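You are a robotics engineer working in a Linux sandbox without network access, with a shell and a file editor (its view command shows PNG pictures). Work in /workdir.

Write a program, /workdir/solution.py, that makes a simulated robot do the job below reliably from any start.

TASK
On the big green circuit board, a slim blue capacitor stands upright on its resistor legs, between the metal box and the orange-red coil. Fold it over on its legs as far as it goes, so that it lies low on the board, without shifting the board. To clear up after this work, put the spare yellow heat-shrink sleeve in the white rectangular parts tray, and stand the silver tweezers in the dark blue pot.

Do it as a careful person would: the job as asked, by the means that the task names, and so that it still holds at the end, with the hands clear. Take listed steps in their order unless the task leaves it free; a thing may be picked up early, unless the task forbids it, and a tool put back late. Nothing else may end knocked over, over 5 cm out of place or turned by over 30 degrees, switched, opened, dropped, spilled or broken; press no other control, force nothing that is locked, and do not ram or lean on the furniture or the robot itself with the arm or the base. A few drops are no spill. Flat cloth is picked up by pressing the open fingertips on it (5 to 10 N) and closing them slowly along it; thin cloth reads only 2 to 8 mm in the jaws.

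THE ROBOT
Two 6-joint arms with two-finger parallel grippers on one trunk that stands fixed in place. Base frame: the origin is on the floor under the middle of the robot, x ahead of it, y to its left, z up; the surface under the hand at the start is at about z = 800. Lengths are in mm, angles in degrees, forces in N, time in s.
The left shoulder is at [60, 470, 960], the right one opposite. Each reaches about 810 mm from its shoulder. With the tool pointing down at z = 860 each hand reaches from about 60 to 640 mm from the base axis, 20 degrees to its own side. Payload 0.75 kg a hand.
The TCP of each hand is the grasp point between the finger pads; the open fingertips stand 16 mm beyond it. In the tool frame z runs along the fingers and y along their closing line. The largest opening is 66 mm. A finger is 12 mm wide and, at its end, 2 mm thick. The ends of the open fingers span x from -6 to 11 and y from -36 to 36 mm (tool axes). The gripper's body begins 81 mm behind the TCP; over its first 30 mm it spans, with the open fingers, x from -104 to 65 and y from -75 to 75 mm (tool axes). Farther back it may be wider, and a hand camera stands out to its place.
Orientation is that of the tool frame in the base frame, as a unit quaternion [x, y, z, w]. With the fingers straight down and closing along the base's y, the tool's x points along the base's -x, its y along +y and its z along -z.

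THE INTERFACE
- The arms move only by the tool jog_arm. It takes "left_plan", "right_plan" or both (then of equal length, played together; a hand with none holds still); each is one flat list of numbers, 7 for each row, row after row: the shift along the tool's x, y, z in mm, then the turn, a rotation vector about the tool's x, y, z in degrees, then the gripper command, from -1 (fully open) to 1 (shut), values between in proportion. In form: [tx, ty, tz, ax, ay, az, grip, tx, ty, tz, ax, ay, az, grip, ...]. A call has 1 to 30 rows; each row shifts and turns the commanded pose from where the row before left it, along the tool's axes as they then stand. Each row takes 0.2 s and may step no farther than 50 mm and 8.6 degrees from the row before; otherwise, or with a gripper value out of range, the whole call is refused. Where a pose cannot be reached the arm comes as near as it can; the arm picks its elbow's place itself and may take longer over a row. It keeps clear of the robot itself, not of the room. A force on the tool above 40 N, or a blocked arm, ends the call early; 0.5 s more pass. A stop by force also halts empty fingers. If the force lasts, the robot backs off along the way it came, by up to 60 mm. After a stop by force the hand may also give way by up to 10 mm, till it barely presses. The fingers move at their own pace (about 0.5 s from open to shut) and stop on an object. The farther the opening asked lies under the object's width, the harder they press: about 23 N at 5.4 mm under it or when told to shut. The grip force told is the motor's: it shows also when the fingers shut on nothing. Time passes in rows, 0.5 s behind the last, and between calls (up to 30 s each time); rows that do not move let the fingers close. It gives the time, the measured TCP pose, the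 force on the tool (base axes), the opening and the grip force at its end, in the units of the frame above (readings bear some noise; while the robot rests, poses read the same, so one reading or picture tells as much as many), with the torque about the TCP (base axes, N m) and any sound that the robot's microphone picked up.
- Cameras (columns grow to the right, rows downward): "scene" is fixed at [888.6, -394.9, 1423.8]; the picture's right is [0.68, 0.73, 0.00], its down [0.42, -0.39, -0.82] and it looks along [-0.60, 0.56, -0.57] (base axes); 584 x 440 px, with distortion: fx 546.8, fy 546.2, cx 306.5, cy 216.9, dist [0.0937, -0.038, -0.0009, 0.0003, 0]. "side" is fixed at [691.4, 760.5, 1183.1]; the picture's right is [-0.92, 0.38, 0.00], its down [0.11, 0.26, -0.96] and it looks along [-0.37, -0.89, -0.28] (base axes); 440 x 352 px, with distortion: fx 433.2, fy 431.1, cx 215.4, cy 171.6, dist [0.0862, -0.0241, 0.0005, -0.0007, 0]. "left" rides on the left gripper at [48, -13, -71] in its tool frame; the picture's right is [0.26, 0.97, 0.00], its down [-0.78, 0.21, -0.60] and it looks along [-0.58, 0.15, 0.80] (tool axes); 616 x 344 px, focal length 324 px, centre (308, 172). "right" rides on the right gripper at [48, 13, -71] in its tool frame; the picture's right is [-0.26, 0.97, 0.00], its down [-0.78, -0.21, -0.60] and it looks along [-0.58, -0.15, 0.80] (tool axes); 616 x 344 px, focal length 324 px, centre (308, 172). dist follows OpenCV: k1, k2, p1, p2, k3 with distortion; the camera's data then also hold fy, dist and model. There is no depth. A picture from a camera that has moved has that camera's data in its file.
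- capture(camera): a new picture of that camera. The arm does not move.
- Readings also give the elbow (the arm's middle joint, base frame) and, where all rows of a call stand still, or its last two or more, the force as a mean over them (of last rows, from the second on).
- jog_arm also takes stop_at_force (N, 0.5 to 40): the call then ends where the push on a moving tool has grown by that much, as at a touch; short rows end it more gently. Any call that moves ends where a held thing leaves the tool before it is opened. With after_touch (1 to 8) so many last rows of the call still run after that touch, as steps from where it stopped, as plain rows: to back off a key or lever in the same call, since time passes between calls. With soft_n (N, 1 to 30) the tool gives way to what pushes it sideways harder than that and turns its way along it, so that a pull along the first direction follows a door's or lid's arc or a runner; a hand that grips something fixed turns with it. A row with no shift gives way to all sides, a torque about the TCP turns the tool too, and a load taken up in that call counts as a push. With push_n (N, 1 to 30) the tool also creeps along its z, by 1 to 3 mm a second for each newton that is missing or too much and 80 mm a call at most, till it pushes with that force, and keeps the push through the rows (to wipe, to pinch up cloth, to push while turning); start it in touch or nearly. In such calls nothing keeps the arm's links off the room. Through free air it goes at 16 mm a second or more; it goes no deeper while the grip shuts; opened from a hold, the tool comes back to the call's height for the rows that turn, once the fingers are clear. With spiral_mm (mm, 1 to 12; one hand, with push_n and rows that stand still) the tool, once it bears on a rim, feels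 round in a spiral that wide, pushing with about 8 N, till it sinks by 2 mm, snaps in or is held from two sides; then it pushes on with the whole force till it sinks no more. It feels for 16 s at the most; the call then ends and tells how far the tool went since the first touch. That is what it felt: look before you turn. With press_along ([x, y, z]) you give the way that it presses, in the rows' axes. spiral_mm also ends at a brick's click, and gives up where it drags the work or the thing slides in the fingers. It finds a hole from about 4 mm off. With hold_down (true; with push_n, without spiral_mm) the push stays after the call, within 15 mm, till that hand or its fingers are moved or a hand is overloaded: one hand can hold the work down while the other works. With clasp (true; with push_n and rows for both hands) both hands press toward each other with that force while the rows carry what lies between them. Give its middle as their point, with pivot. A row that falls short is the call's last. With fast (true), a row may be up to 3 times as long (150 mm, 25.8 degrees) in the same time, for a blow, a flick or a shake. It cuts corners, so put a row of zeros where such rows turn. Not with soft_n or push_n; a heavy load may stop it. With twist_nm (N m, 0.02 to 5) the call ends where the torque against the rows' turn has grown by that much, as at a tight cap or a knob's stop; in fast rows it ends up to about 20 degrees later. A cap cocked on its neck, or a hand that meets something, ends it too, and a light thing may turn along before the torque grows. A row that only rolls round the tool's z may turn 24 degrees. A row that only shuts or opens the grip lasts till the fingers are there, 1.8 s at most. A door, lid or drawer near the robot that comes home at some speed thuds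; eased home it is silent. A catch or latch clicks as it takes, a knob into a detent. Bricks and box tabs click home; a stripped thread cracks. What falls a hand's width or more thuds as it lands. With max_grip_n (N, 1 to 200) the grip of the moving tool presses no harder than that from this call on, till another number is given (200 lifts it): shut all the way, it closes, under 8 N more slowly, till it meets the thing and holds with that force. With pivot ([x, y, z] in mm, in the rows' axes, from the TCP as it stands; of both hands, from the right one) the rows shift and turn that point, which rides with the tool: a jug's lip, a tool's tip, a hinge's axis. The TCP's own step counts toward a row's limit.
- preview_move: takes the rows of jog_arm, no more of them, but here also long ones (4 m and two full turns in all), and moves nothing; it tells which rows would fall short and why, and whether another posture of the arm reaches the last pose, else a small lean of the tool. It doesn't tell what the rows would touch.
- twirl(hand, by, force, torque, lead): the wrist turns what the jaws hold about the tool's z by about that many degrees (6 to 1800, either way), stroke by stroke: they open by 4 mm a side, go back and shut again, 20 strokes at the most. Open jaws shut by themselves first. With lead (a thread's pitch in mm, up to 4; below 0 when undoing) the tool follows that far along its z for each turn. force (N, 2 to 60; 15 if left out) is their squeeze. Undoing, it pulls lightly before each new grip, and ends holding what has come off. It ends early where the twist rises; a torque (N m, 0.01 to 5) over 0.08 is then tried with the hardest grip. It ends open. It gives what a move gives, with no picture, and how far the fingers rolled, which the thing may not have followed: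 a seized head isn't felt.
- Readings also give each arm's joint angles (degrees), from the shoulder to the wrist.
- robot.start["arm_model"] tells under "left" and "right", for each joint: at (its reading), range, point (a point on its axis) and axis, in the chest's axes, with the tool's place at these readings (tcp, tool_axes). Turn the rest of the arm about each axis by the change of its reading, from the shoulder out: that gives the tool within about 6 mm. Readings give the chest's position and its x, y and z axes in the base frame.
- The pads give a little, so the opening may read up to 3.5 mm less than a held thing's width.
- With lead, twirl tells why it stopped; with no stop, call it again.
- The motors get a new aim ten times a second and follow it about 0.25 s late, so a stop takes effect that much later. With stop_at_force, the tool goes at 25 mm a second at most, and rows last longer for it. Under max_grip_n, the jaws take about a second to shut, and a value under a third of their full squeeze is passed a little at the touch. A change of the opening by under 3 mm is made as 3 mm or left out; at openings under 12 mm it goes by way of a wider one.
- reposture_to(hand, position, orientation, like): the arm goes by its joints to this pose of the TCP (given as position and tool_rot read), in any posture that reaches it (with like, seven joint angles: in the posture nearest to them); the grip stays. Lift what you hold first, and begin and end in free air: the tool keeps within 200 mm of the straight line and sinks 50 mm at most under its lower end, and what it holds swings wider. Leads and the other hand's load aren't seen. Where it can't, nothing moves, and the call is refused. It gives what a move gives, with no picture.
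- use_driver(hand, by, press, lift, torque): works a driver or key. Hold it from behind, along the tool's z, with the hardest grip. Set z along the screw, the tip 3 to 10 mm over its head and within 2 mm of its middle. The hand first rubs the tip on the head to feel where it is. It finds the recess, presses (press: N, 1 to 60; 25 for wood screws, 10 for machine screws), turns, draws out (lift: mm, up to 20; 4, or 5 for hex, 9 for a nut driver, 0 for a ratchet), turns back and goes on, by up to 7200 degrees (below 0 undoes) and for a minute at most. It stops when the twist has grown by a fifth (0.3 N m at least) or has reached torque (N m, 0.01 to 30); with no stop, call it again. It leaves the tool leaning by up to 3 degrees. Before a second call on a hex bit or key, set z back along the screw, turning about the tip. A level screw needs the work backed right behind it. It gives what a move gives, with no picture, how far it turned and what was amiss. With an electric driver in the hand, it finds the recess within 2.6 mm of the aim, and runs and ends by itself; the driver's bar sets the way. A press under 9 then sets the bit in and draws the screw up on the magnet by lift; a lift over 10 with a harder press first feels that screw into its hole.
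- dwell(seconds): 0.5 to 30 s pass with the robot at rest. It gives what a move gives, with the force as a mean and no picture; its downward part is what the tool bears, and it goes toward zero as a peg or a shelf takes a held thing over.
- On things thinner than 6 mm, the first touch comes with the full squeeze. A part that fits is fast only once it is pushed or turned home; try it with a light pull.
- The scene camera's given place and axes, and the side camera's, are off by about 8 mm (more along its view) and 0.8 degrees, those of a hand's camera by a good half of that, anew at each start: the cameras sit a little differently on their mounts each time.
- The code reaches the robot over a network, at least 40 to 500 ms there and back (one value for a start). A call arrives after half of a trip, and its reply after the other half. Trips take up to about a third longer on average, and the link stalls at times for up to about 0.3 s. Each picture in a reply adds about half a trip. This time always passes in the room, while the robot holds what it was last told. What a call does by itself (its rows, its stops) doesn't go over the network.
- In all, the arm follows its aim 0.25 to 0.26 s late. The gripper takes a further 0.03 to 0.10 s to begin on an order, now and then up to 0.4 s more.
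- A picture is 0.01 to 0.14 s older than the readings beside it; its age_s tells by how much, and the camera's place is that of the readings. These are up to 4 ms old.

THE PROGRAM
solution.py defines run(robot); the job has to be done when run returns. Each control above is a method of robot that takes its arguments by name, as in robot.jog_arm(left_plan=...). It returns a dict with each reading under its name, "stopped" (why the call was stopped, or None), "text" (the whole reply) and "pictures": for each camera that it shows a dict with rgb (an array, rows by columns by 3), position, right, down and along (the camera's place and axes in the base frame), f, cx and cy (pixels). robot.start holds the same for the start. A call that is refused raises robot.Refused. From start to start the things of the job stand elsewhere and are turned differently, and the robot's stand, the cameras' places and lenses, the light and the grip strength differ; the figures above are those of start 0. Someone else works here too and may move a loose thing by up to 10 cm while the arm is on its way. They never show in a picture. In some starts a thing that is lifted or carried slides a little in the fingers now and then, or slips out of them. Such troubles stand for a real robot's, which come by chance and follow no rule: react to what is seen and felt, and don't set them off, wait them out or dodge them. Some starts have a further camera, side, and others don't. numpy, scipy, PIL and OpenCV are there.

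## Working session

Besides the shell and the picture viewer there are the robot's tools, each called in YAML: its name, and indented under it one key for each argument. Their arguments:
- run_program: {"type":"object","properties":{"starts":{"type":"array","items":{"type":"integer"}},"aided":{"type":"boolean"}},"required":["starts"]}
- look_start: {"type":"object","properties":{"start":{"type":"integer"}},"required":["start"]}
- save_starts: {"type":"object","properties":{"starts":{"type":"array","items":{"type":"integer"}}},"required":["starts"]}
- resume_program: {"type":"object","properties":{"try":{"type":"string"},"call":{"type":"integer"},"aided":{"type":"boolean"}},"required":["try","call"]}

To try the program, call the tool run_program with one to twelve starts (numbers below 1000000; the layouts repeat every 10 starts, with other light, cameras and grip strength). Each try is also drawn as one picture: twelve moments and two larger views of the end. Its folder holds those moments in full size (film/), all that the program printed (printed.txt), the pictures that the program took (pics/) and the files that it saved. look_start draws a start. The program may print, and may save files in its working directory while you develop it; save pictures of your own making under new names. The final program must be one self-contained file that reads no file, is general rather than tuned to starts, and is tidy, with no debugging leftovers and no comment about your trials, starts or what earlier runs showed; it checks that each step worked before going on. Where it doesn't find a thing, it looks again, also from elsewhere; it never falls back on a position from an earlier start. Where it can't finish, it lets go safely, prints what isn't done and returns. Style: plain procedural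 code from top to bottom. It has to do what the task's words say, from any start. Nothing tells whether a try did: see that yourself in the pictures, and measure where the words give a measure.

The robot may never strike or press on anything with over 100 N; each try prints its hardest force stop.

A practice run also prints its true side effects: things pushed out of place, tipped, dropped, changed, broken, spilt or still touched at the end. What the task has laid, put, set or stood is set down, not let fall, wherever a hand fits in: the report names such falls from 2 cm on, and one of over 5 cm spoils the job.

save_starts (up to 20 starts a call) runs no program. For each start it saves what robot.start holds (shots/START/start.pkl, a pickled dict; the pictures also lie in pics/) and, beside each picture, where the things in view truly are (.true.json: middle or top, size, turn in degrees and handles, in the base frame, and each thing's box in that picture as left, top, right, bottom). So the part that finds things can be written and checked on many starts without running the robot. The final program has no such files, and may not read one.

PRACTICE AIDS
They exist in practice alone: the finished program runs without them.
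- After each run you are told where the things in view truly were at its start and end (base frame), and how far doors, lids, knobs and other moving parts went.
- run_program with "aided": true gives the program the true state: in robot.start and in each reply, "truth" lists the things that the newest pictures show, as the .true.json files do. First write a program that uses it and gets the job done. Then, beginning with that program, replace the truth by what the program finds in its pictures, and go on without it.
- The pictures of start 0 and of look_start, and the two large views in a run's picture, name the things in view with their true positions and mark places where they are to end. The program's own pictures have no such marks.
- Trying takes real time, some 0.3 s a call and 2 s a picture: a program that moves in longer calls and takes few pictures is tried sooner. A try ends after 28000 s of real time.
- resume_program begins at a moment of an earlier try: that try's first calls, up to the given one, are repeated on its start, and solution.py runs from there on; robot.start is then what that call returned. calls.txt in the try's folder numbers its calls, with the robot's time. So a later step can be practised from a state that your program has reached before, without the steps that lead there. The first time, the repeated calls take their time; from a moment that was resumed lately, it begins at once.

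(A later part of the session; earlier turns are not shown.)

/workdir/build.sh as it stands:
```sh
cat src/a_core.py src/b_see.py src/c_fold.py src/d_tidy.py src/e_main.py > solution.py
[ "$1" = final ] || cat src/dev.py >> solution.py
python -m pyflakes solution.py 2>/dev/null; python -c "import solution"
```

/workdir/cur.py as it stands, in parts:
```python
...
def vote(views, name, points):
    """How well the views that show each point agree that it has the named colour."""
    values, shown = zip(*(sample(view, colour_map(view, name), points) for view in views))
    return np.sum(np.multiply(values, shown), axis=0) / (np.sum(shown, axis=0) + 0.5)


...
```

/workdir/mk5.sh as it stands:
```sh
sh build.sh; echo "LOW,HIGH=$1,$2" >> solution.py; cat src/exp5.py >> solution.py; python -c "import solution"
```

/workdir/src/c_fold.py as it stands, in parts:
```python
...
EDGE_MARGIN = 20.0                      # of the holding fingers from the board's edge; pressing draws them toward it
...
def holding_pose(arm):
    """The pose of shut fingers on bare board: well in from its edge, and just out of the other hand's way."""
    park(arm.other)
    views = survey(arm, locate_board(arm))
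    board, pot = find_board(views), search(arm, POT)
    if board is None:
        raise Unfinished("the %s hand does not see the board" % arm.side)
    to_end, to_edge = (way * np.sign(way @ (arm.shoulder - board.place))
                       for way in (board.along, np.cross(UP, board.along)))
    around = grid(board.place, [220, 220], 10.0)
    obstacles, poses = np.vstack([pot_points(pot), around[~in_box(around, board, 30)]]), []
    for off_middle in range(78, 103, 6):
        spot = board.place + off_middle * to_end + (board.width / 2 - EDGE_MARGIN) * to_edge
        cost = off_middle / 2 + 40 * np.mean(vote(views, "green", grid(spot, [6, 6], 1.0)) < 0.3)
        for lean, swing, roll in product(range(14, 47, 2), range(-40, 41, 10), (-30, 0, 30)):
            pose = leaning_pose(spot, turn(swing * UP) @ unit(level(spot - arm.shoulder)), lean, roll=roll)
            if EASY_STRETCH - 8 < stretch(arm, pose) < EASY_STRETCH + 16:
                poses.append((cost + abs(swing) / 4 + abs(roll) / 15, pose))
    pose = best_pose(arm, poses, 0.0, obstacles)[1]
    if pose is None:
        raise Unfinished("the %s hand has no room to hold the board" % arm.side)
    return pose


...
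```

View /workdir/v/holdmap.png

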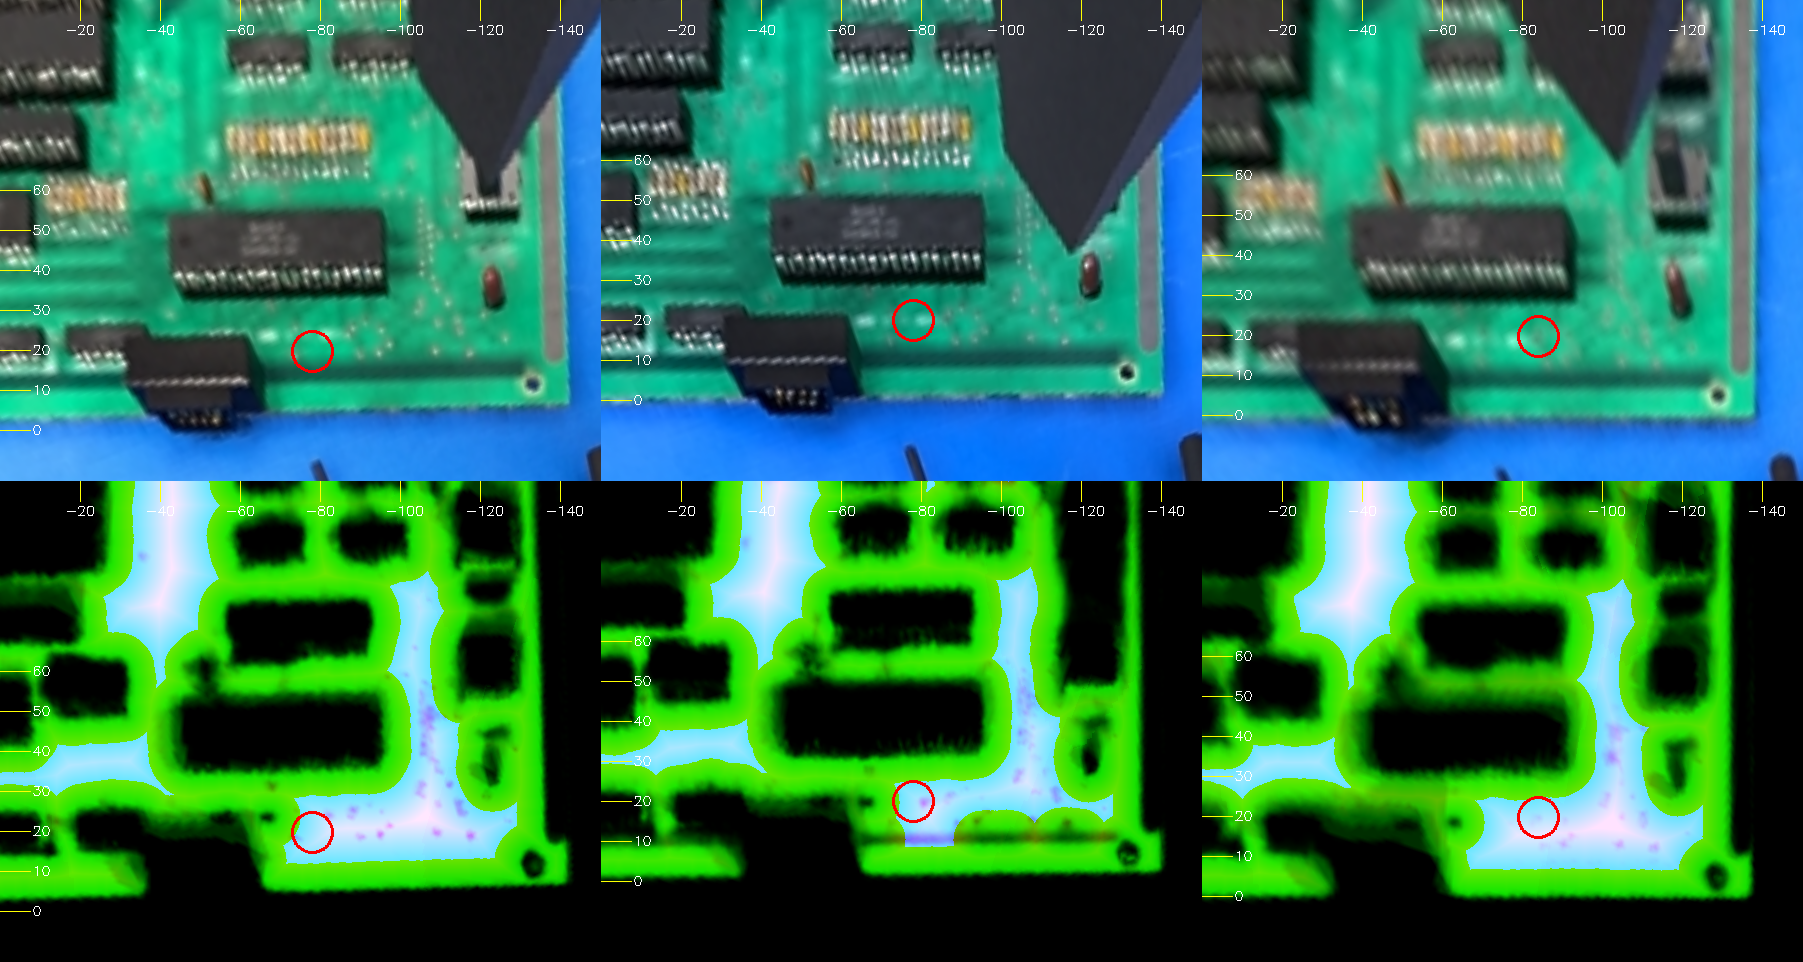

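```bash
cd /workdir && python - <<'EOF'
p='src/c_fold.py';s=open(p).read()
a='''        spot = board.place + off_middle * to_end + (board.width / 2 - EDGE_MARGIN) * to_edge
'''
b='''        line = board.place + off_middle * to_end + np.outer(np.arange(board.width / 2 + 15), to_edge)
        spot = line[np.flatnonzero(vote(views, "green", line) > 0.4).max(initial=0)] - EDGE_MARGIN * to_edge
'''
assert a in s;open(p,'w').write(s.replace(a,b))
EOF
sh build.sh final && cp solution.py cur.py && MOD=cur OMP_NUM_THREADS=1 python holds.py 067_start520 067_start522 055_start44 056_start67 055_start32 | cut -c1-100; sh mk5.sh 0 0.01
```

```text
055_start32 w 165 aim [ 25.7 -78.  805.5] lean 26 q [55.6 49.7 45.2] read [578.5 -37.8 812.1] | [ 3.
055_start44 w 156 aim [ 19.9 -78.  805.5] lean 46 q [64.1 41.7 28.9] read [585.6  46.4 802.7] | [-0.
056_start67 w 150 aim [ 22.  -78.  805.5] lean 30 q [54.2 53.4 42.1] read [580.4 -46.2 808.8] | [ 6.
067_start520 w 156 aim [ 21.  -78.  805.5] lean 34 q [59.1 45.  41. ] read [581.7  -2.3 811.4]
067_start522 w 166 aim [ 21.  -78.  805.5] lean 28 q [54.6 52.5 41.4] read [580.5 -37.2 811.9]
```

run_program:
  starts: [522,527,520,524]
  aided: true

```text
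start 522: the program ran to its end; ended at 122 s after 54 calls; force stops 0; side effects: main board is still touched; picture: runs/074_start522/film.png
truly, at the start (base frame, mm): upright blue capacitor middle [663.0, 111.0, 824.0], turned to -0.0 degrees (shut 0.0, open 68.0); wide heat-shrink sleeve middle [410.0, 220.0, 803.0], turned -90.0 degrees; white parts tray top [380.0, 100.0, 803.0], turned -90.0 degrees; curved tweezers middle [403.0, -45.0, 801.0], turned 18.0 degrees; tool pot middle [406.0, -245.0, 840.0], turned -177.0 degrees; tweezers leaf middle [404.0, -45.0, 805.0], turned to 5.0 degrees (shut 5.0, open 0.0); cement resistor middle [362.0, 100.0, 806.0], turned -96.0 degrees; cement resistor middle [386.0, 100.0, 806.0], turned -82.0 degrees; white parts tray middle [380.0, 100.0, 807.0], turned -90.0 degrees; two-amp ceramic fuse middle [410.0, 86.0, 806.0], turned -70.0 degrees; wide heat-shrink sleeve middle [534.0, -122.0, 805.0], turned -80.0 degrees; one-amp ceramic fuse middle [416.0, 116.0, 806.0], turned -90.0 degrees; thin heat-shrink sleeve middle [538.0, -52.0, 803.0], turned -70.0 degrees; solid-core audio wire middle [580.0, -172.0, 803.0], turned -90.0 degrees; processor chip middle [599.0, -42.0, 811.0], turned -90.0 degrees; test cartridge middle [546.0, -290.0, 809.0], turned -90.0 degrees
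truly, at the end (base frame, mm): upright blue capacitor middle [679.0, 111.0, 815.0], turned to 60.9 degrees (shut 0.0, open 68.0); wide heat-shrink sleeve middle [410.0, 220.0, 803.0], turned -90.0 degrees; white parts tray top [380.0, 100.0, 803.0], turned -90.0 degrees; curved tweezers middle [403.0, -45.0, 801.0], turned 18.0 degrees; tool pot middle [406.0, -245.0, 840.0], turned -177.0 degrees; channel switch middle [726.0, 110.0, 810.0], slid to 0.2 (shut 0.0, open 5.0); hue trimmer wheel middle [658.0, 49.0, 810.0], turned to -0.0 degrees (shut -130.0, open 130.0); video chip middle [609.0, 122.0, 811.0], turned -90.0 degrees; console circuit board middle [643.0, 29.0, 819.0], turned -90.0 degrees; phase trimmer wheel middle [636.0, 49.0, 810.0], turned to -0.0 degrees (shut -130.0, open 130.0); processor chip middle [599.0, -42.0, 811.0], turned -90.0 degrees; board power switch middle [612.0, -94.0, 816.0], slid to 0.1 (shut 0.0, open 6.0); ram one memory chip middle [669.0, 14.0, 811.0], turned -90.0 degrees; ram two memory chip middle [649.0, 15.0, 811.0], turned -90.0 degrees; bus buffer chip middle [629.0, 19.0, 811.0], turned -90.0 degrees; reset button middle [649.0, -94.0, 814.0], slid to -0.0 (shut 0.0, open 2.0)
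truly, parts that move: upright blue capacitor turns from 0 (shut) to 68 (open) degrees: -0 at the start, -0 to 60.9 on the way, 60.9 at the end; tweezers leaf turns from 5 (shut) to 0 (open) degrees: 5 at the start, 5 to 5 on the way, 5 at the end; board power switch slides from 0 (shut) to 6 (open) mm: 0 at the start, 0 to 0.2 on the way, 0.1 at the end; vice screw knob turns from 0 (shut) to 2340 (open) degrees: 0 at the start, 0 to 0 on the way, 0 at the end; phase trimmer wheel turns from -130 (shut) to 130 (open) degrees: -0 at the start, -0 to -0 on the way, -0 at the end; hue trimmer wheel turns from -130 (shut) to 130 (open) degrees: -0 at the start, -0 to -0 on the way, -0 at the end; channel switch slides from 0 (shut) to 5 (open) mm: 0 at the start, 0 to 0.2 on the way, 0.2 at the end; reset button slides from 0 (shut) to 2 (open) mm: -0 at the start, -0 to -0 on the way, -0 at the end
ERR [-0.9  0.  -1.2] end [-1.5  2.1  4.1] F [ 21.2 -14.   15.6] q [ 32.5  63.8  37.  -18.9  39.3 -93.7] hold [-1.   0.1  1.9] [-1.4 -0.4  1.7] lean 28 51.0

start 527: the program ran to its end; ended at 133 s after 53 calls; force stops 0; side effects: main board is still touched; picture: runs/074_start527/film.png
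truly, at the start (base frame, mm): upright blue capacitor middle [663.0, 111.0, 824.0], turned to -0.0 degrees (shut 0.0, open 68.0); wide heat-shrink sleeve middle [410.0, 220.0, 803.0], turned -90.0 degrees; white parts tray top [380.0, 100.0, 803.0], turned -90.0 degrees; curved tweezers middle [299.0, 35.0, 801.0], turned 91.0 degrees; tool pot middle [348.0, -247.0, 840.0], turned 53.0 degrees; tweezers leaf middle [299.0, 35.0, 805.0], turned to 5.0 degrees (shut 5.0, open 0.0); cement resistor middle [362.0, 100.0, 806.0], turned -96.0 degrees; cement resistor middle [386.0, 100.0, 806.0], turned -82.0 degrees; white parts tray middle [380.0, 100.0, 807.0], turned -90.0 degrees; two-amp ceramic fuse middle [410.0, 86.0, 806.0], turned -70.0 degrees; one-amp ceramic fuse middle [416.0, 116.0, 806.0], turned -90.0 degrees; thin heat-shrink sleeve middle [538.0, -52.0, 803.0], turned -70.0 degrees; wide heat-shrink sleeve middle [534.0, -122.0, 805.0], turned -80.0 degrees; processor chip middle [599.0, -42.0, 811.0], turned -90.0 degrees; solid-core audio wire middle [580.0, -172.0, 803.0], turned -90.0 degrees; board power switch middle [612.0, -94.0, 816.0], slid to 0.0 (shut 0.0, open 6.0)
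truly, at the end (base frame, mm): upright blue capacitor middle [680.0, 111.0, 814.0], turned to 64.5 degrees (shut 0.0, open 68.0); wide heat-shrink sleeve middle [410.0, 220.0, 803.0], turned -90.0 degrees; white parts tray top [380.0, 100.0, 803.0], turned -90.0 degrees; curved tweezers middle [299.0, 35.0, 801.0], turned 91.0 degrees; tool pot middle [348.0, -247.0, 840.0], turned 53.0 degrees; channel switch middle [726.0, 110.0, 810.0], slid to 0.0 (shut 0.0, open 5.0); hue trimmer wheel middle [658.0, 49.0, 810.0], turned to -0.0 degrees (shut -130.0, open 130.0); video chip middle [609.0, 122.0, 811.0], turned -90.0 degrees; console circuit board middle [643.0, 29.0, 819.0], turned -90.0 degrees; phase trimmer wheel middle [636.0, 49.0, 810.0], turned to -0.0 degrees (shut -130.0, open 130.0); processor chip middle [599.0, -42.0, 811.0], turned -90.0 degrees; board power switch middle [612.0, -94.0, 816.0], slid to 0.1 (shut 0.0, open 6.0); ram one memory chip middle [669.0, 15.0, 811.0], turned -90.0 degrees; ram two memory chip middle [649.0, 15.0, 811.0], turned -90.0 degrees; bus buffer chip middle [629.0, 19.0, 811.0], turned -90.0 degrees; reset button middle [649.0, -94.0, 814.0], slid to -0.0 (shut 0.0, open 2.0)
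truly, parts that move: upright blue capacitor turns from 0 (shut) to 68 (open) degrees: -0 at the start, -0 to 64.5 on the way, 64.5 at the end; tweezers leaf turns from 5 (shut) to 0 (open) degrees: 5 at the start, 5 to 5 on the way, 5 at the end; board power switch slides from 0 (shut) to 6 (open) mm: 0 at the start, 0 to 0.1 on the way, 0.1 at the end; phase trimmer wheel turns from -130 (shut) to 130 (open) degrees: -0 at the start, -0 to -0 on the way, -0 at the end; hue trimmer wheel turns from -130 (shut) to 130 (open) degrees: -0 at the start, -0 to -0 on the way, -0 at the end; channel switch slides from 0 (shut) to 5 (open) mm: 0 at the start, 0 to 0 on the way, 0 at the end; reset button slides from 0 (shut) to 2 (open) mm: -0 at the start, -0 to -0 on the way, -0 at the end
ERR [-0.4 -0.   1.1] end [-5.2 -1.8 -1.7] F [-8.3  8.5 12.5] q [ 34.3  63.9  38.1 -21.5  37.8 -93.5] hold [-0.6 -0.4  3.4] [-1.  -0.5  3.2] lean 30 52.0

start 520: the program ran to its end; ended at 119 s after 52 calls; force stops 0; side effects: main board is still touched; audio stack is still touched; picture: runs/074_start520/film.png
truly, at the start (base frame, mm): upright blue capacitor middle [663.0, 161.0, 824.0], turned to -0.0 degrees (shut 0.0, open 68.0); wide heat-shrink sleeve middle [410.0, 270.0, 803.0], turned -90.0 degrees; white parts tray top [380.0, 150.0, 803.0], turned -90.0 degrees; curved tweezers middle [357.0, 31.0, 801.0], turned 173.0 degrees; tool pot middle [443.0, -106.0, 840.0], turned 17.0 degrees; cement resistor middle [362.0, 150.0, 806.0], turned -96.0 degrees; tweezers leaf middle [357.0, 31.0, 805.0], turned to 5.0 degrees (shut 5.0, open 0.0); cement resistor middle [386.0, 150.0, 806.0], turned -82.0 degrees; white parts tray middle [380.0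, 150.0, 807.0], turned -90.0 degrees; one-amp ceramic fuse middle [416.0, 166.0, 806.0], turned -90.0 degrees; two-amp ceramic fuse middle [410.0, 136.0, 806.0], turned -70.0 degrees; wide heat-shrink sleeve middle [534.0, -72.0, 805.0], turned -80.0 degrees; thin heat-shrink sleeve middle [538.0, -2.0, 803.0], turned -70.0 degrees; solid-core audio wire middle [581.0, -122.0, 803.0], turned -90.0 degrees; video chip middle [609.0, 172.0, 811.0], turned -90.0 degrees; test cartridge middle [546.0, -240.0, 809.0], turned -90.0 degrees
truly, at the end (base frame, mm): upright blue capacitor middle [680.0, 161.0, 814.0], turned to 65.9 degrees (shut 0.0, open 68.0); wide heat-shrink sleeve middle [410.0, 270.0, 803.0], turned -90.0 degrees; white parts tray top [380.0, 150.0, 803.0], turned -90.0 degrees; curved tweezers middle [357.0, 31.0, 801.0], turned 173.0 degrees; tool pot middle [443.0, -106.0, 840.0], turned 17.0 degrees; channel switch middle [726.0, 160.0, 810.0], slid to 0.0 (shut 0.0, open 5.0); hue trimmer wheel middle [658.0, 99.0, 810.0], turned to 0.0 degrees (shut -130.0, open 130.0); console circuit board middle [643.0, 79.0, 819.0], turned -90.0 degrees; video chip middle [609.0, 172.0, 811.0], turned -90.0 degrees; phase trimmer wheel middle [636.0, 99.0, 810.0], turned to 0.0 degrees (shut -130.0, open 130.0); processor chip middle [599.0, 8.0, 811.0], turned -90.0 degrees; board power switch middle [612.0, -44.0, 816.0], slid to 0.0 (shut 0.0, open 6.0); ram one memory chip middle [669.0, 65.0, 811.0], turned -90.0 degrees; ram two memory chip middle [649.0, 65.0, 811.0], turned -90.0 degrees; wide heat-shrink sleeve middle [534.0, -72.0, 805.0], turned -80.0 degrees; bus buffer chip middle [629.0, 69.0, 811.0], turned -90.0 degrees
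truly, parts that move: upright blue capacitor turns from 0 (shut) to 68 (open) degrees: -0 at the start, -0 to 65.9 on the way, 65.9 at the end; tweezers leaf turns from 5 (shut) to 0 (open) degrees: 5 at the start, 5 to 5 on the way, 5 at the end; phase trimmer wheel turns from -130 (shut) to 130 (open) degrees: -0 at the start, -0 to -0 on the way, 0 at the end; hue trimmer wheel turns from -130 (shut) to 130 (open) degrees: -0 at the start, -0 to -0 on the way, 0 at the end; channel switch slides from 0 (shut) to 5 (open) mm: 0 at the start, 0 to 0 on the way, 0 at the end; board power switch slides from 0 (shut) to 6 (open) mm: 0 at the start, 0 to 0 on the way, 0 at the end; reset button slides from 0 (shut) to 2 (open) mm: -0 at the start, -0 to -0 on the way, -0 at the end
ERR [-0.3 -0.   0.5] end [-5.7 -1.6 -6. ] F [ 1.3  0.4 12.8] q [ 27.7  56.8  49.   -9.7  37.4 -97.3] hold [-1.4 -0.2  1.2] [-1.9 -0.7  1.1] lean 34 44.0

start 524: the program ran to its end; ended at 123 s after 53 calls; force stops 1, the hardest at 40 N; side effects: audio stack is still touched; picture: runs/074_start524/film.png
truly, at the start (base frame, mm): upright blue capacitor middle [663.0, 211.0, 824.0], turned to -0.0 degrees (shut 0.0, open 68.0); wide heat-shrink sleeve middle [410.0, 320.0, 803.0], turned -90.0 degrees; white parts tray top [380.0, 200.0, 803.0], turned -90.0 degrees; curved tweezers middle [363.0, 93.0, 801.0], turned 153.0 degrees; tool pot middle [357.0, -18.0, 840.0], turned 47.0 degrees; tweezers leaf middle [363.0, 93.0, 805.0], turned to 5.0 degrees (shut 5.0, open 0.0); cement resistor middle [362.0, 200.0, 806.0], turned -96.0 degrees; two-amp ceramic fuse middle [410.0, 186.0, 806.0], turned -70.0 degrees; cement resistor middle [386.0, 200.0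, 806.0], turned -82.0 degrees; white parts tray middle [380.0, 200.0, 807.0], turned -90.0 degrees; one-amp ceramic fuse middle [416.0, 216.0, 806.0], turned -90.0 degrees; wide heat-shrink sleeve middle [534.0, -22.0, 805.0], turned -80.0 degrees; thin heat-shrink sleeve middle [538.0, 48.0, 803.0], turned -70.0 degrees; solid-core audio wire middle [581.0, -72.0, 803.0], turned -90.0 degrees; test cartridge middle [546.0, -190.0, 809.0], turned -90.0 degrees; processor chip middle [600.0, 58.0, 811.0], turned -90.0 degrees
truly, at the end (base frame, mm): upright blue capacitor middle [680.0, 211.0, 813.0], turned to 68.0 degrees (shut 0.0, open 68.0); wide heat-shrink sleeve middle [410.0, 320.0, 803.0], turned -90.0 degrees; white parts tray top [380.0, 200.0, 803.0], turned -90.0 degrees; curved tweezers middle [363.0, 93.0, 801.0], turned 153.0 degrees; tool pot middle [357.0, -18.0, 840.0], turned 47.0 degrees; channel switch middle [726.0, 209.0, 810.0], slid to 0.0 (shut 0.0, open 5.0); hue trimmer wheel middle [658.0, 149.0, 810.0], turned to -0.0 degrees (shut -130.0, open 130.0); console circuit board middle [642.0, 128.0, 819.0], turned -90.0 degrees; video chip middle [609.0, 222.0, 811.0], turned -90.0 degrees; phase trimmer wheel middle [636.0, 149.0, 810.0], turned to -0.0 degrees (shut -130.0, open 130.0); ram one memory chip middle [668.0, 114.0, 811.0], turned -90.0 degrees; processor chip middle [599.0, 58.0, 811.0], turned -90.0 degrees; ram two memory chip middle [649.0, 115.0, 811.0], turned -90.0 degrees; board power switch middle [611.0, 5.0, 816.0], slid to 0.0 (shut 0.0, open 6.0); bus buffer chip middle [629.0, 119.0, 811.0], turned -90.0 degrees; thin heat-shrink sleeve middle [538.0, 48.0, 803.0], turned -70.0 degrees
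truly, parts that move: upright blue capacitor turns from 0 (shut) to 68 (open) degrees: -0 at the start, -0 to 68 on the way, 68 at the end; tweezers leaf turns from 5 (shut) to 0 (open) degrees: 5 at the start, 5 to 5 on the way, 5 at the end; phase trimmer wheel turns from -130 (shut) to 130 (open) degrees: -0 at the start, -0 to -0 on the way, -0 at the end; hue trimmer wheel turns from -130 (shut) to 130 (open) degrees: -0 at the start, -0 to -0 on the way, -0 at the end; board power switch slides from 0 (shut) to 6 (open) mm: 0 at the start, 0 to 0 on the way, 0 at the end; channel switch slides from 0 (shut) to 5 (open) mm: 0 at the start, 0 to 0 on the way, 0 at the end; reset button slides from 0 (shut) to 2 (open) mm: -0 at the start, -0 to -0 on the way, -0 at the end
ERR [-0.5 -0.  -1. ] end [-4.1 -2.8 -4.8] F [19.4 -9.1 14.5] q [  23.8   55.9   47.8   -5.2   44.2 -106.3] hold [-1.1 -1.7  3.9] [-1.3 -2.   3.6] lean 44 39.0
51 STOP right stopped in row 12 (right hand): the force on the tool passed its limit
```

```bash
cd /workdir && cat src/c_fold.py && cat src/exp5.py && cat mk5.sh build.sh
```

```text
# ---------------------------------------------------------------- looking for things

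# Each kind of thing has its finder and the least score of a true match. One that is picked up also has: where
# the hand stands for a last look, the opening asked to hold it, and the opening under which it is not held.
SLEEVE = SimpleNamespace(name="sleeve", find=find_sleeve, find_under_hand=find_sleeve,
                         least=0.55, look_from=20.0, closed=3.5, thinnest=4.8)
TWEEZERS = SimpleNamespace(name="tweezers", find=find_tweezers, find_under_hand=partial(find_tweezers, shaded=True),
                           least=0.6, look_from=46.0, closed=0.0, thinnest=0.7)
TRAY = SimpleNamespace(name="tray", find=find_tray, least=0.45)
POT = SimpleNamespace(name="pot", find=find_pot, least=0.75)
CLOSE_STATIONS = [(175, -20), (170, 30), (180, 70)]


def nearer_arm(arm, place):
    return min((arm, arm.other), key=lambda each: np.linalg.norm(each.shoulder - place))


def locate_board(arm):
    """The board as the fixed cameras show it, or else as the hand's camera does from here and there."""
    views = fixed_views(arm.robot)
    for y in (0, 200, -200, 400, -400):
        board = find_board(views)
        if board is not None:
            return board
        park(arm.other)
        views = look_around(arm, np.array([560, y, BENCH_Z]), [(380, 0)]) or views
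    raise Unfinished("the board cannot be found")


def survey(arm, board):
    """Views of the board from several sides, other ones each time, on which the arm is then calibrated."""
    park(arm.other)
    distance, aside = np.linalg.norm(level(board.place - arm.shoulder)) / 2, (0, 12, -12)[arm.surveys % 3]
    arm.surveys += 1
    stations = [(share * distance, bearing + aside) for share, bearing in ((1.2, 0), (1, -33), (0.88, 0), (1, 35))]
    views = [arm.first_view] + look_around(arm, board.place, stations)
    calibrate(arm, views)
    return views


def study_capacitor(arm, board):
    """Find the upright capacitor from afar and then from close by; it folds across the board's length."""
    views = survey(arm, board)
    board = find_board(views) or board
    rough = find_capacitor(views, board)
    close = [] if rough is None else look_around(arm, rough, CLOSE_STATIONS, 70)
    if len(close) > 1:
        calibrate(arm, views + close)
        body, board = centre_capacitor(close, rough), find_board(views + close) or board
        foot, ahead = body - BODY_HEIGHT * UP, np.cross(board.along, UP) * np.sign(board.along @ (body - board.place))
        angle = fold_angle(close, foot, ahead)
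        if angle is not None and abs(angle) < 8:
            return SimpleNamespace(foot=foot, ahead=ahead, aim=rough, views=close)
    raise Unfinished("the upright capacitor cannot be found")


def places_to_look(arm, kind):
    """Where a thing was seen last, where the fixed cameras suggest it, and then the bench piece by piece."""
    if kind.name in arm.seen:
        yield arm.seen[kind.name]
    park(arm)
    for match in sorted(map(kind.find, fixed_views(arm.robot)), key=lambda match: -match.score):
        yield match.place
    for x, y in product((370, 520), (0, 150, 300, -150, 450)):
        yield np.array([x, y * np.sign(arm.shoulder[1]), BENCH_Z])


def search(arm, kind):
    """Find a thing in the middle of a close view of this hand's camera."""
    for guess in places_to_look(arm, kind):
        place = guess
        for bearing in (0, 10, 50, -50):
            for view in look_around(arm, place, [(290, bearing)]):
                match = kind.find(view, place)
                match.view = view
                if match.score > kind.least and np.linalg.norm(level(match.place - place)) < 35:
                    arm.seen[kind.name] = match.place
                    return match
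                place = match.place if match.score > 0.7 * kind.least else None
            if place is None or np.linalg.norm(level(place - guess)) > 180:
                break
    raise Unfinished("the %s cannot be found" % kind.name)


def watch(arm, kind):
    """Find a thing from close by, and note where the scene camera shows it."""
    thing = search(arm, kind)
    thing.kind, thing.from_afar = kind, kind.find(fixed_view(arm.robot, "scene"), thing.place)
    return thing


def follow(arm, *things):
    """True if the scene camera shows that a watched thing has been moved; its place is then moved by as much."""
    view = fixed_view(arm.robot, "scene")
    for thing in things:
        before, now = thing.from_afar, thing.kind.find(view, thing.place)
        if min(before.score, now.score) > thing.kind.least and np.linalg.norm(now.place - before.place) > 8:
            thing.place, thing.from_afar = thing.place + now.place - before.place, now
            arm.seen[thing.kind.name] = thing.place
            return True
    return False


def pot_points(pot):
    """Points on the pot's wall, for the hand to keep clear of."""
    return np.vstack([pot.place + POT_RADIUS * RING - depth * UP for depth in range(0, 80, 10)])


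def pot_and_tray_points(pot, tray):
    """The same, with points on the tray's rim."""
    half_sides = np.array([tray.along / (TRAY_LENGTH / 2), np.cross(UP, tray.along) / (TRAY_WIDTH / 2)])
    return np.vstack([pot_points(pot), tray.place + RING / np.abs(RING @ half_sides.T).max(axis=1, keepdims=True)])


def best_pose(arm, poses, opening, obstacles):
    """Of poses listed with their costs, the one that the hand reaches best and with room round it, or None."""
    rated = []
    for cost, pose in poses:
        room = clearance(pose, opening, obstacles)
        joints = joints_for(arm, pose) if room > 1 else None
        if joints is not None:
            strain = (max(0, WELL_BENT - joints[2], joints[2] - 135) + max(0, 20 - abs(joints[4]))
                      + abs(joints[3]) / 8 + abs(joints[5]) / 40)
            rated.append((cost + strain + 3 * max(0, 10 - room), pose))
    return min(rated, key=lambda pair: pair[0], default=(np.inf, None))


# ---------------------------------------------------------------- folding the capacitor

HOLDING_FORCE, FOLDING_FORCE = 16.0, 13.0
EDGE_MARGIN = 20.0                      # of the holding fingers from the board's edge; pressing draws them toward it


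def leaning_pose(place, toward, lean, drift=0.0, roll=0.0):
    """The fingertips at the place, swung by `lean` toward a direction and drifting to its left."""
    side = np.cross(UP, toward)
    along = unit(np.sin(np.radians(lean)) * toward + drift * side - np.cos(np.radians(lean)) * UP)
    across = unit(side - along * (side @ along))
    return make_pose(place, np.column_stack([np.cross(across, along), across, along]) @ turn(roll * UP))


def holding_pose(arm):
    """The pose of shut fingers on bare board: well in from its edge, and just out of the other hand's way."""
    park(arm.other)
    views = survey(arm, locate_board(arm))
    board, pot = find_board(views), search(arm, POT)
    if board is None:
        raise Unfinished("the %s hand does not see the board" % arm.side)
    to_end, to_edge = (way * np.sign(way @ (arm.shoulder - board.place))
                       for way in (board.along, np.cross(UP, board.along)))
    around = grid(board.place, [220, 220], 10.0)
    obstacles, poses = np.vstack([pot_points(pot), around[~in_box(around, board, 30)]]), []
    for off_middle in range(78, 103, 6):
        line = board.place + off_middle * to_end + np.outer(np.arange(board.width / 2 + 15), to_edge)
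        spot = line[np.flatnonzero(vote(views, "green", line) > 0.4).max(initial=0)] - EDGE_MARGIN * to_edge
        cost = off_middle / 2 + 40 * np.mean(vote(views, "green", grid(spot, [6, 6], 1.0)) < 0.3)
        for lean, swing, roll in product(range(14, 47, 2), range(-40, 41, 10), (-30, 0, 30)):
            pose = leaning_pose(spot, turn(swing * UP) @ unit(level(spot - arm.shoulder)), lean, roll=roll)
            if EASY_STRETCH - 8 < stretch(arm, pose) < EASY_STRETCH + 16:
                poses.append((cost + abs(swing) / 4 + abs(roll) / 15, pose))
    pose = best_pose(arm, poses, 0.0, obstacles)[1]
    if pose is None:
        raise Unfinished("the %s hand has no room to hold the board" % arm.side)
    return pose


def rest_on_board(arm, pose):
    """Set the shut fingers down lightly, by lowering upper arm and forearm together. True if they are there."""
    joints, lowering = joints_for(arm, pose), np.array([0, 1.0, 0.6, 0, 0, 0])
    if not travel(arm, forward(arm, joints + arm.offsets - 3.5 * lowering)[0]):
        return False
    set_opening(arm, 0.0)
    move_joints(arm, [joints - 1.8 * lowering], pace=8, rests=3)
    view = look(arm)
    green, shown = sample(view, colour_map(view, "green"), grid(pose[:3, 3], [25, 25], 1.0))
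    if np.sum(green * shown) < 0.2 * shown.sum():
        raise Unfinished("the board is no longer where it was")
    move_joints(arm, [joints - 0.7 * lowering], pace=8, rests=2)
    move_joints(arm, [joints], pace=4, push=-1.0 * UP)
    return distance_to(arm, pose) < 14


def hold_down(arm, pose):
    """Press the resting fingers on the board. False if they are stopped, or slide too far from the pose."""
    pressed = move_joints(arm, [arm.joints], pace=8, rests=2, push=-HOLDING_FORCE * UP)
    return pressed and np.linalg.norm(level(hand_pose(arm)[:3, 3] - pose[:3, 3])) < EDGE_MARGIN / 2


def on_lead(arm, capacitor, angle, radius):
    """The pose of the shut hand on the capacitor's free lead, when that is folded by this angle.

    The fingers' flat faces the arm at first; a hand that comes from over the metal box then rolls to pass beside it.
    It leans ahead more as the fold goes on, so that shoulder and elbow each keep moving one way.
    """
    foot, ahead, side = capacitor.foot, capacitor.ahead, np.cross(UP, capacitor.ahead)
    bearing = unit(level(foot - arm.shoulder)) @ side
    drift = np.sign(bearing) * np.interp(abs(bearing), [0.45, 0.51], [0.14, 0.2])
    last = leaning_pose(on_arc(foot, ahead, FULL_FOLD, 36), ahead, 38, drift)
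    wanted_stretch = np.clip(stretch(arm, last), 576, 591) + 3.0 * (1 - angle / FULL_FOLD)
    place = on_arc(foot, ahead, angle, radius) + on_arc(LEAD_ASIDE * side, ahead, angle - 90, 2.0)
    roll = 90 + np.interp(angle, [0, 55], [-35 * bearing, 43 * (bearing < 0)])
    leans = np.arange(50.0, 9.0, -2.0)
    stretches = [stretch(arm, leaning_pose(place, ahead, lean, drift, roll)) for lean in leans]
    return leaning_pose(place, ahead, np.interp(wanted_stretch, stretches, leans), drift, roll)


def look_at_capacitor(arm, capacitor, stations):
    """New close views of the capacitor, lined up with the first ones, and how far the board seems shifted."""
    views = look_around(arm, capacitor.aim, stations, 70)
    shifts = [line_up(view, capacitor.views, capacitor.foot + 3 * UP - 12 * capacitor.ahead) for view in views]
    views = [view for view, shift in zip(views, shifts) if shift is not None]
    if not views:
        raise Unfinished("the board is no longer where it was")
    return views, np.mean([shift for shift in shifts if shift is not None], axis=0)


def reach_behind(arm, capacitor):
    """Bring the shut fingers behind the lead. True if they are there."""
    poses = [on_lead(arm, capacitor, capacitor.angle - back, radius)
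             for back, radius in ((24, 76), (20, 59), (16, 50), (10, 45))]
    if not travel(arm, raised(arm, poses[0], 100), 100, rests=0):
        return False
    set_opening(arm, 0.0)
    if not (move(arm, poses[:2], pace=12, rests=2) and move(arm, poses[2:3], pace=5, rests=2)
            and move(arm, poses[3:], pace=4, rests=3)):
        return False
    settle(arm, poses[3], 7.0)
    return distance_to(arm, poses[3]) < 11


def fold_over(arm, capacitor):
    """Follow the lead through the rest of its fold in one go, and press it down at the end."""
    out = unit(level(capacitor.foot - arm.shoulder))
    angles = np.arange(FULL_FOLD, capacitor.angle - 6, -6.0)[::-1]
    poses = [on_lead(arm, capacitor, angle, np.interp(angle, [0, FULL_FOLD], [44, 42])) for angle in angles]
    pushes = [on_arc(0.0, out, angle + 105, np.interp(angle - capacitor.angle, [0, 15], [0, 3.5])) for angle in angles]
    move(arm, poses + poses[-1:], pace=11, rests=2, push=pushes + [on_arc(0.0, out, 175, FOLDING_FORCE)])


def lift_off(arm):
    """Take any push off the fingers and lift them. They are opened only once they are clear of the work."""
    arm.lead = np.zeros(6)
    for _ in range(6):
        if hand_pose(arm)[2, 3] > BENCH_Z + 62:
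            if arm.grip > -1.0:
                set_opening(arm, FULL_OPENING)
            return
        move(arm, [raised(arm, hand_pose(arm), 80)], pace=12, rests=0)
    raise Unfinished("the %s hand cannot be lifted" % arm.side)


def fold_capacitor(arm):
    """Fold the capacitor with one hand while the other holds the board down, till it is seen to lie low."""
    board = locate_board(arm)
    pusher = nearer_arm(arm, board.place)
    holder = pusher.other
    first = study_capacitor(pusher, board)
    hold = holding_pose(holder)
    angle, idle_pushes = 0.0, 0
    for _ in range(7):
        park(pusher)
        pushed = False
        if rest_on_board(holder, hold):
            shift = look_at_capacitor(pusher, first, CLOSE_STATIONS[:1])[1]
            aside = (0.0, -2.5, 2.5)[idle_pushes % 3] * np.cross(UP, first.ahead)
            now = SimpleNamespace(foot=first.foot + shift + aside, ahead=first.ahead, angle=angle)
            pushed = any(reach_behind(pusher, now) for _ in range(3)) and hold_down(holder, hold)
            if pushed:
                fold_over(pusher, now)
        lift_off(pusher)
        lift_off(holder)
        park(holder)
        before, angle = angle, fold_angle(look_at_capacitor(pusher, first, CLOSE_STATIONS)[0], first.foot, first.ahead)
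        if angle is None:
            raise Unfinished("the capacitor no longer shows in the pictures")
        idle_pushes += pushed and angle < before + 1.5
        if angle > FULL_FOLD - (1.6 if idle_pushes < 2 else 3.6):
            return True
    raise Unfinished("the capacitor is folded by only %.0f degrees" % angle)

import os
RNG=np.random.default_rng(int.from_bytes(os.urandom(4),'little'))
ERR=np.array([RNG.uniform(-1.5,1.5),RNG.choice([-1,1])*RNG.uniform(LOW,HIGH),RNG.uniform(-1.5,1.5)])
_ol=on_lead
def on_lead(arm,c,angle,radius): return _ol(arm,SimpleNamespace(foot=c.foot+ERR,ahead=c.ahead),angle,radius)
class End(BaseException): pass
_fo=fold_over
def fold_over(arm,c):
    h=arm.other;b=err(h,HOLD[0]);_fo(arm,c)
    p=_ol(arm,c,68,42);F=np.array(LOG[-1][2][arm.side+'_contact_force'])
    print('ERR',ERR,'end',err(arm,p),'F',F,'q',arm.joints,'hold',b,err(h,HOLD[0]),'lean',round(np.degrees(np.arccos(-HOLD[0][2,2]))),h.joints[2].round())
    lift_off(h);arm.robot.capture(camera=arm.side);arm.robot.capture(camera='scene');raise End
HOLD=[]
spy('holding_pose',lambda r,a:HOLD.append(r))
_job=job
def job(robot):
    try: _job(robot)
    except End: pass
sh build.sh; echo "LOW,HIGH=$1,$2" >> solution.py; cat src/exp5.py >> solution.py; python -c "import solution"
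cat src/a_core.py src/b_see.py src/c_fold.py src/d_tidy.py src/e_main.py > solution.py
[ "$1" = final ] || cat src/dev.py >> solution.py
python -m pyflakes solution.py 2>/dev/null; python -c "import solution"
```

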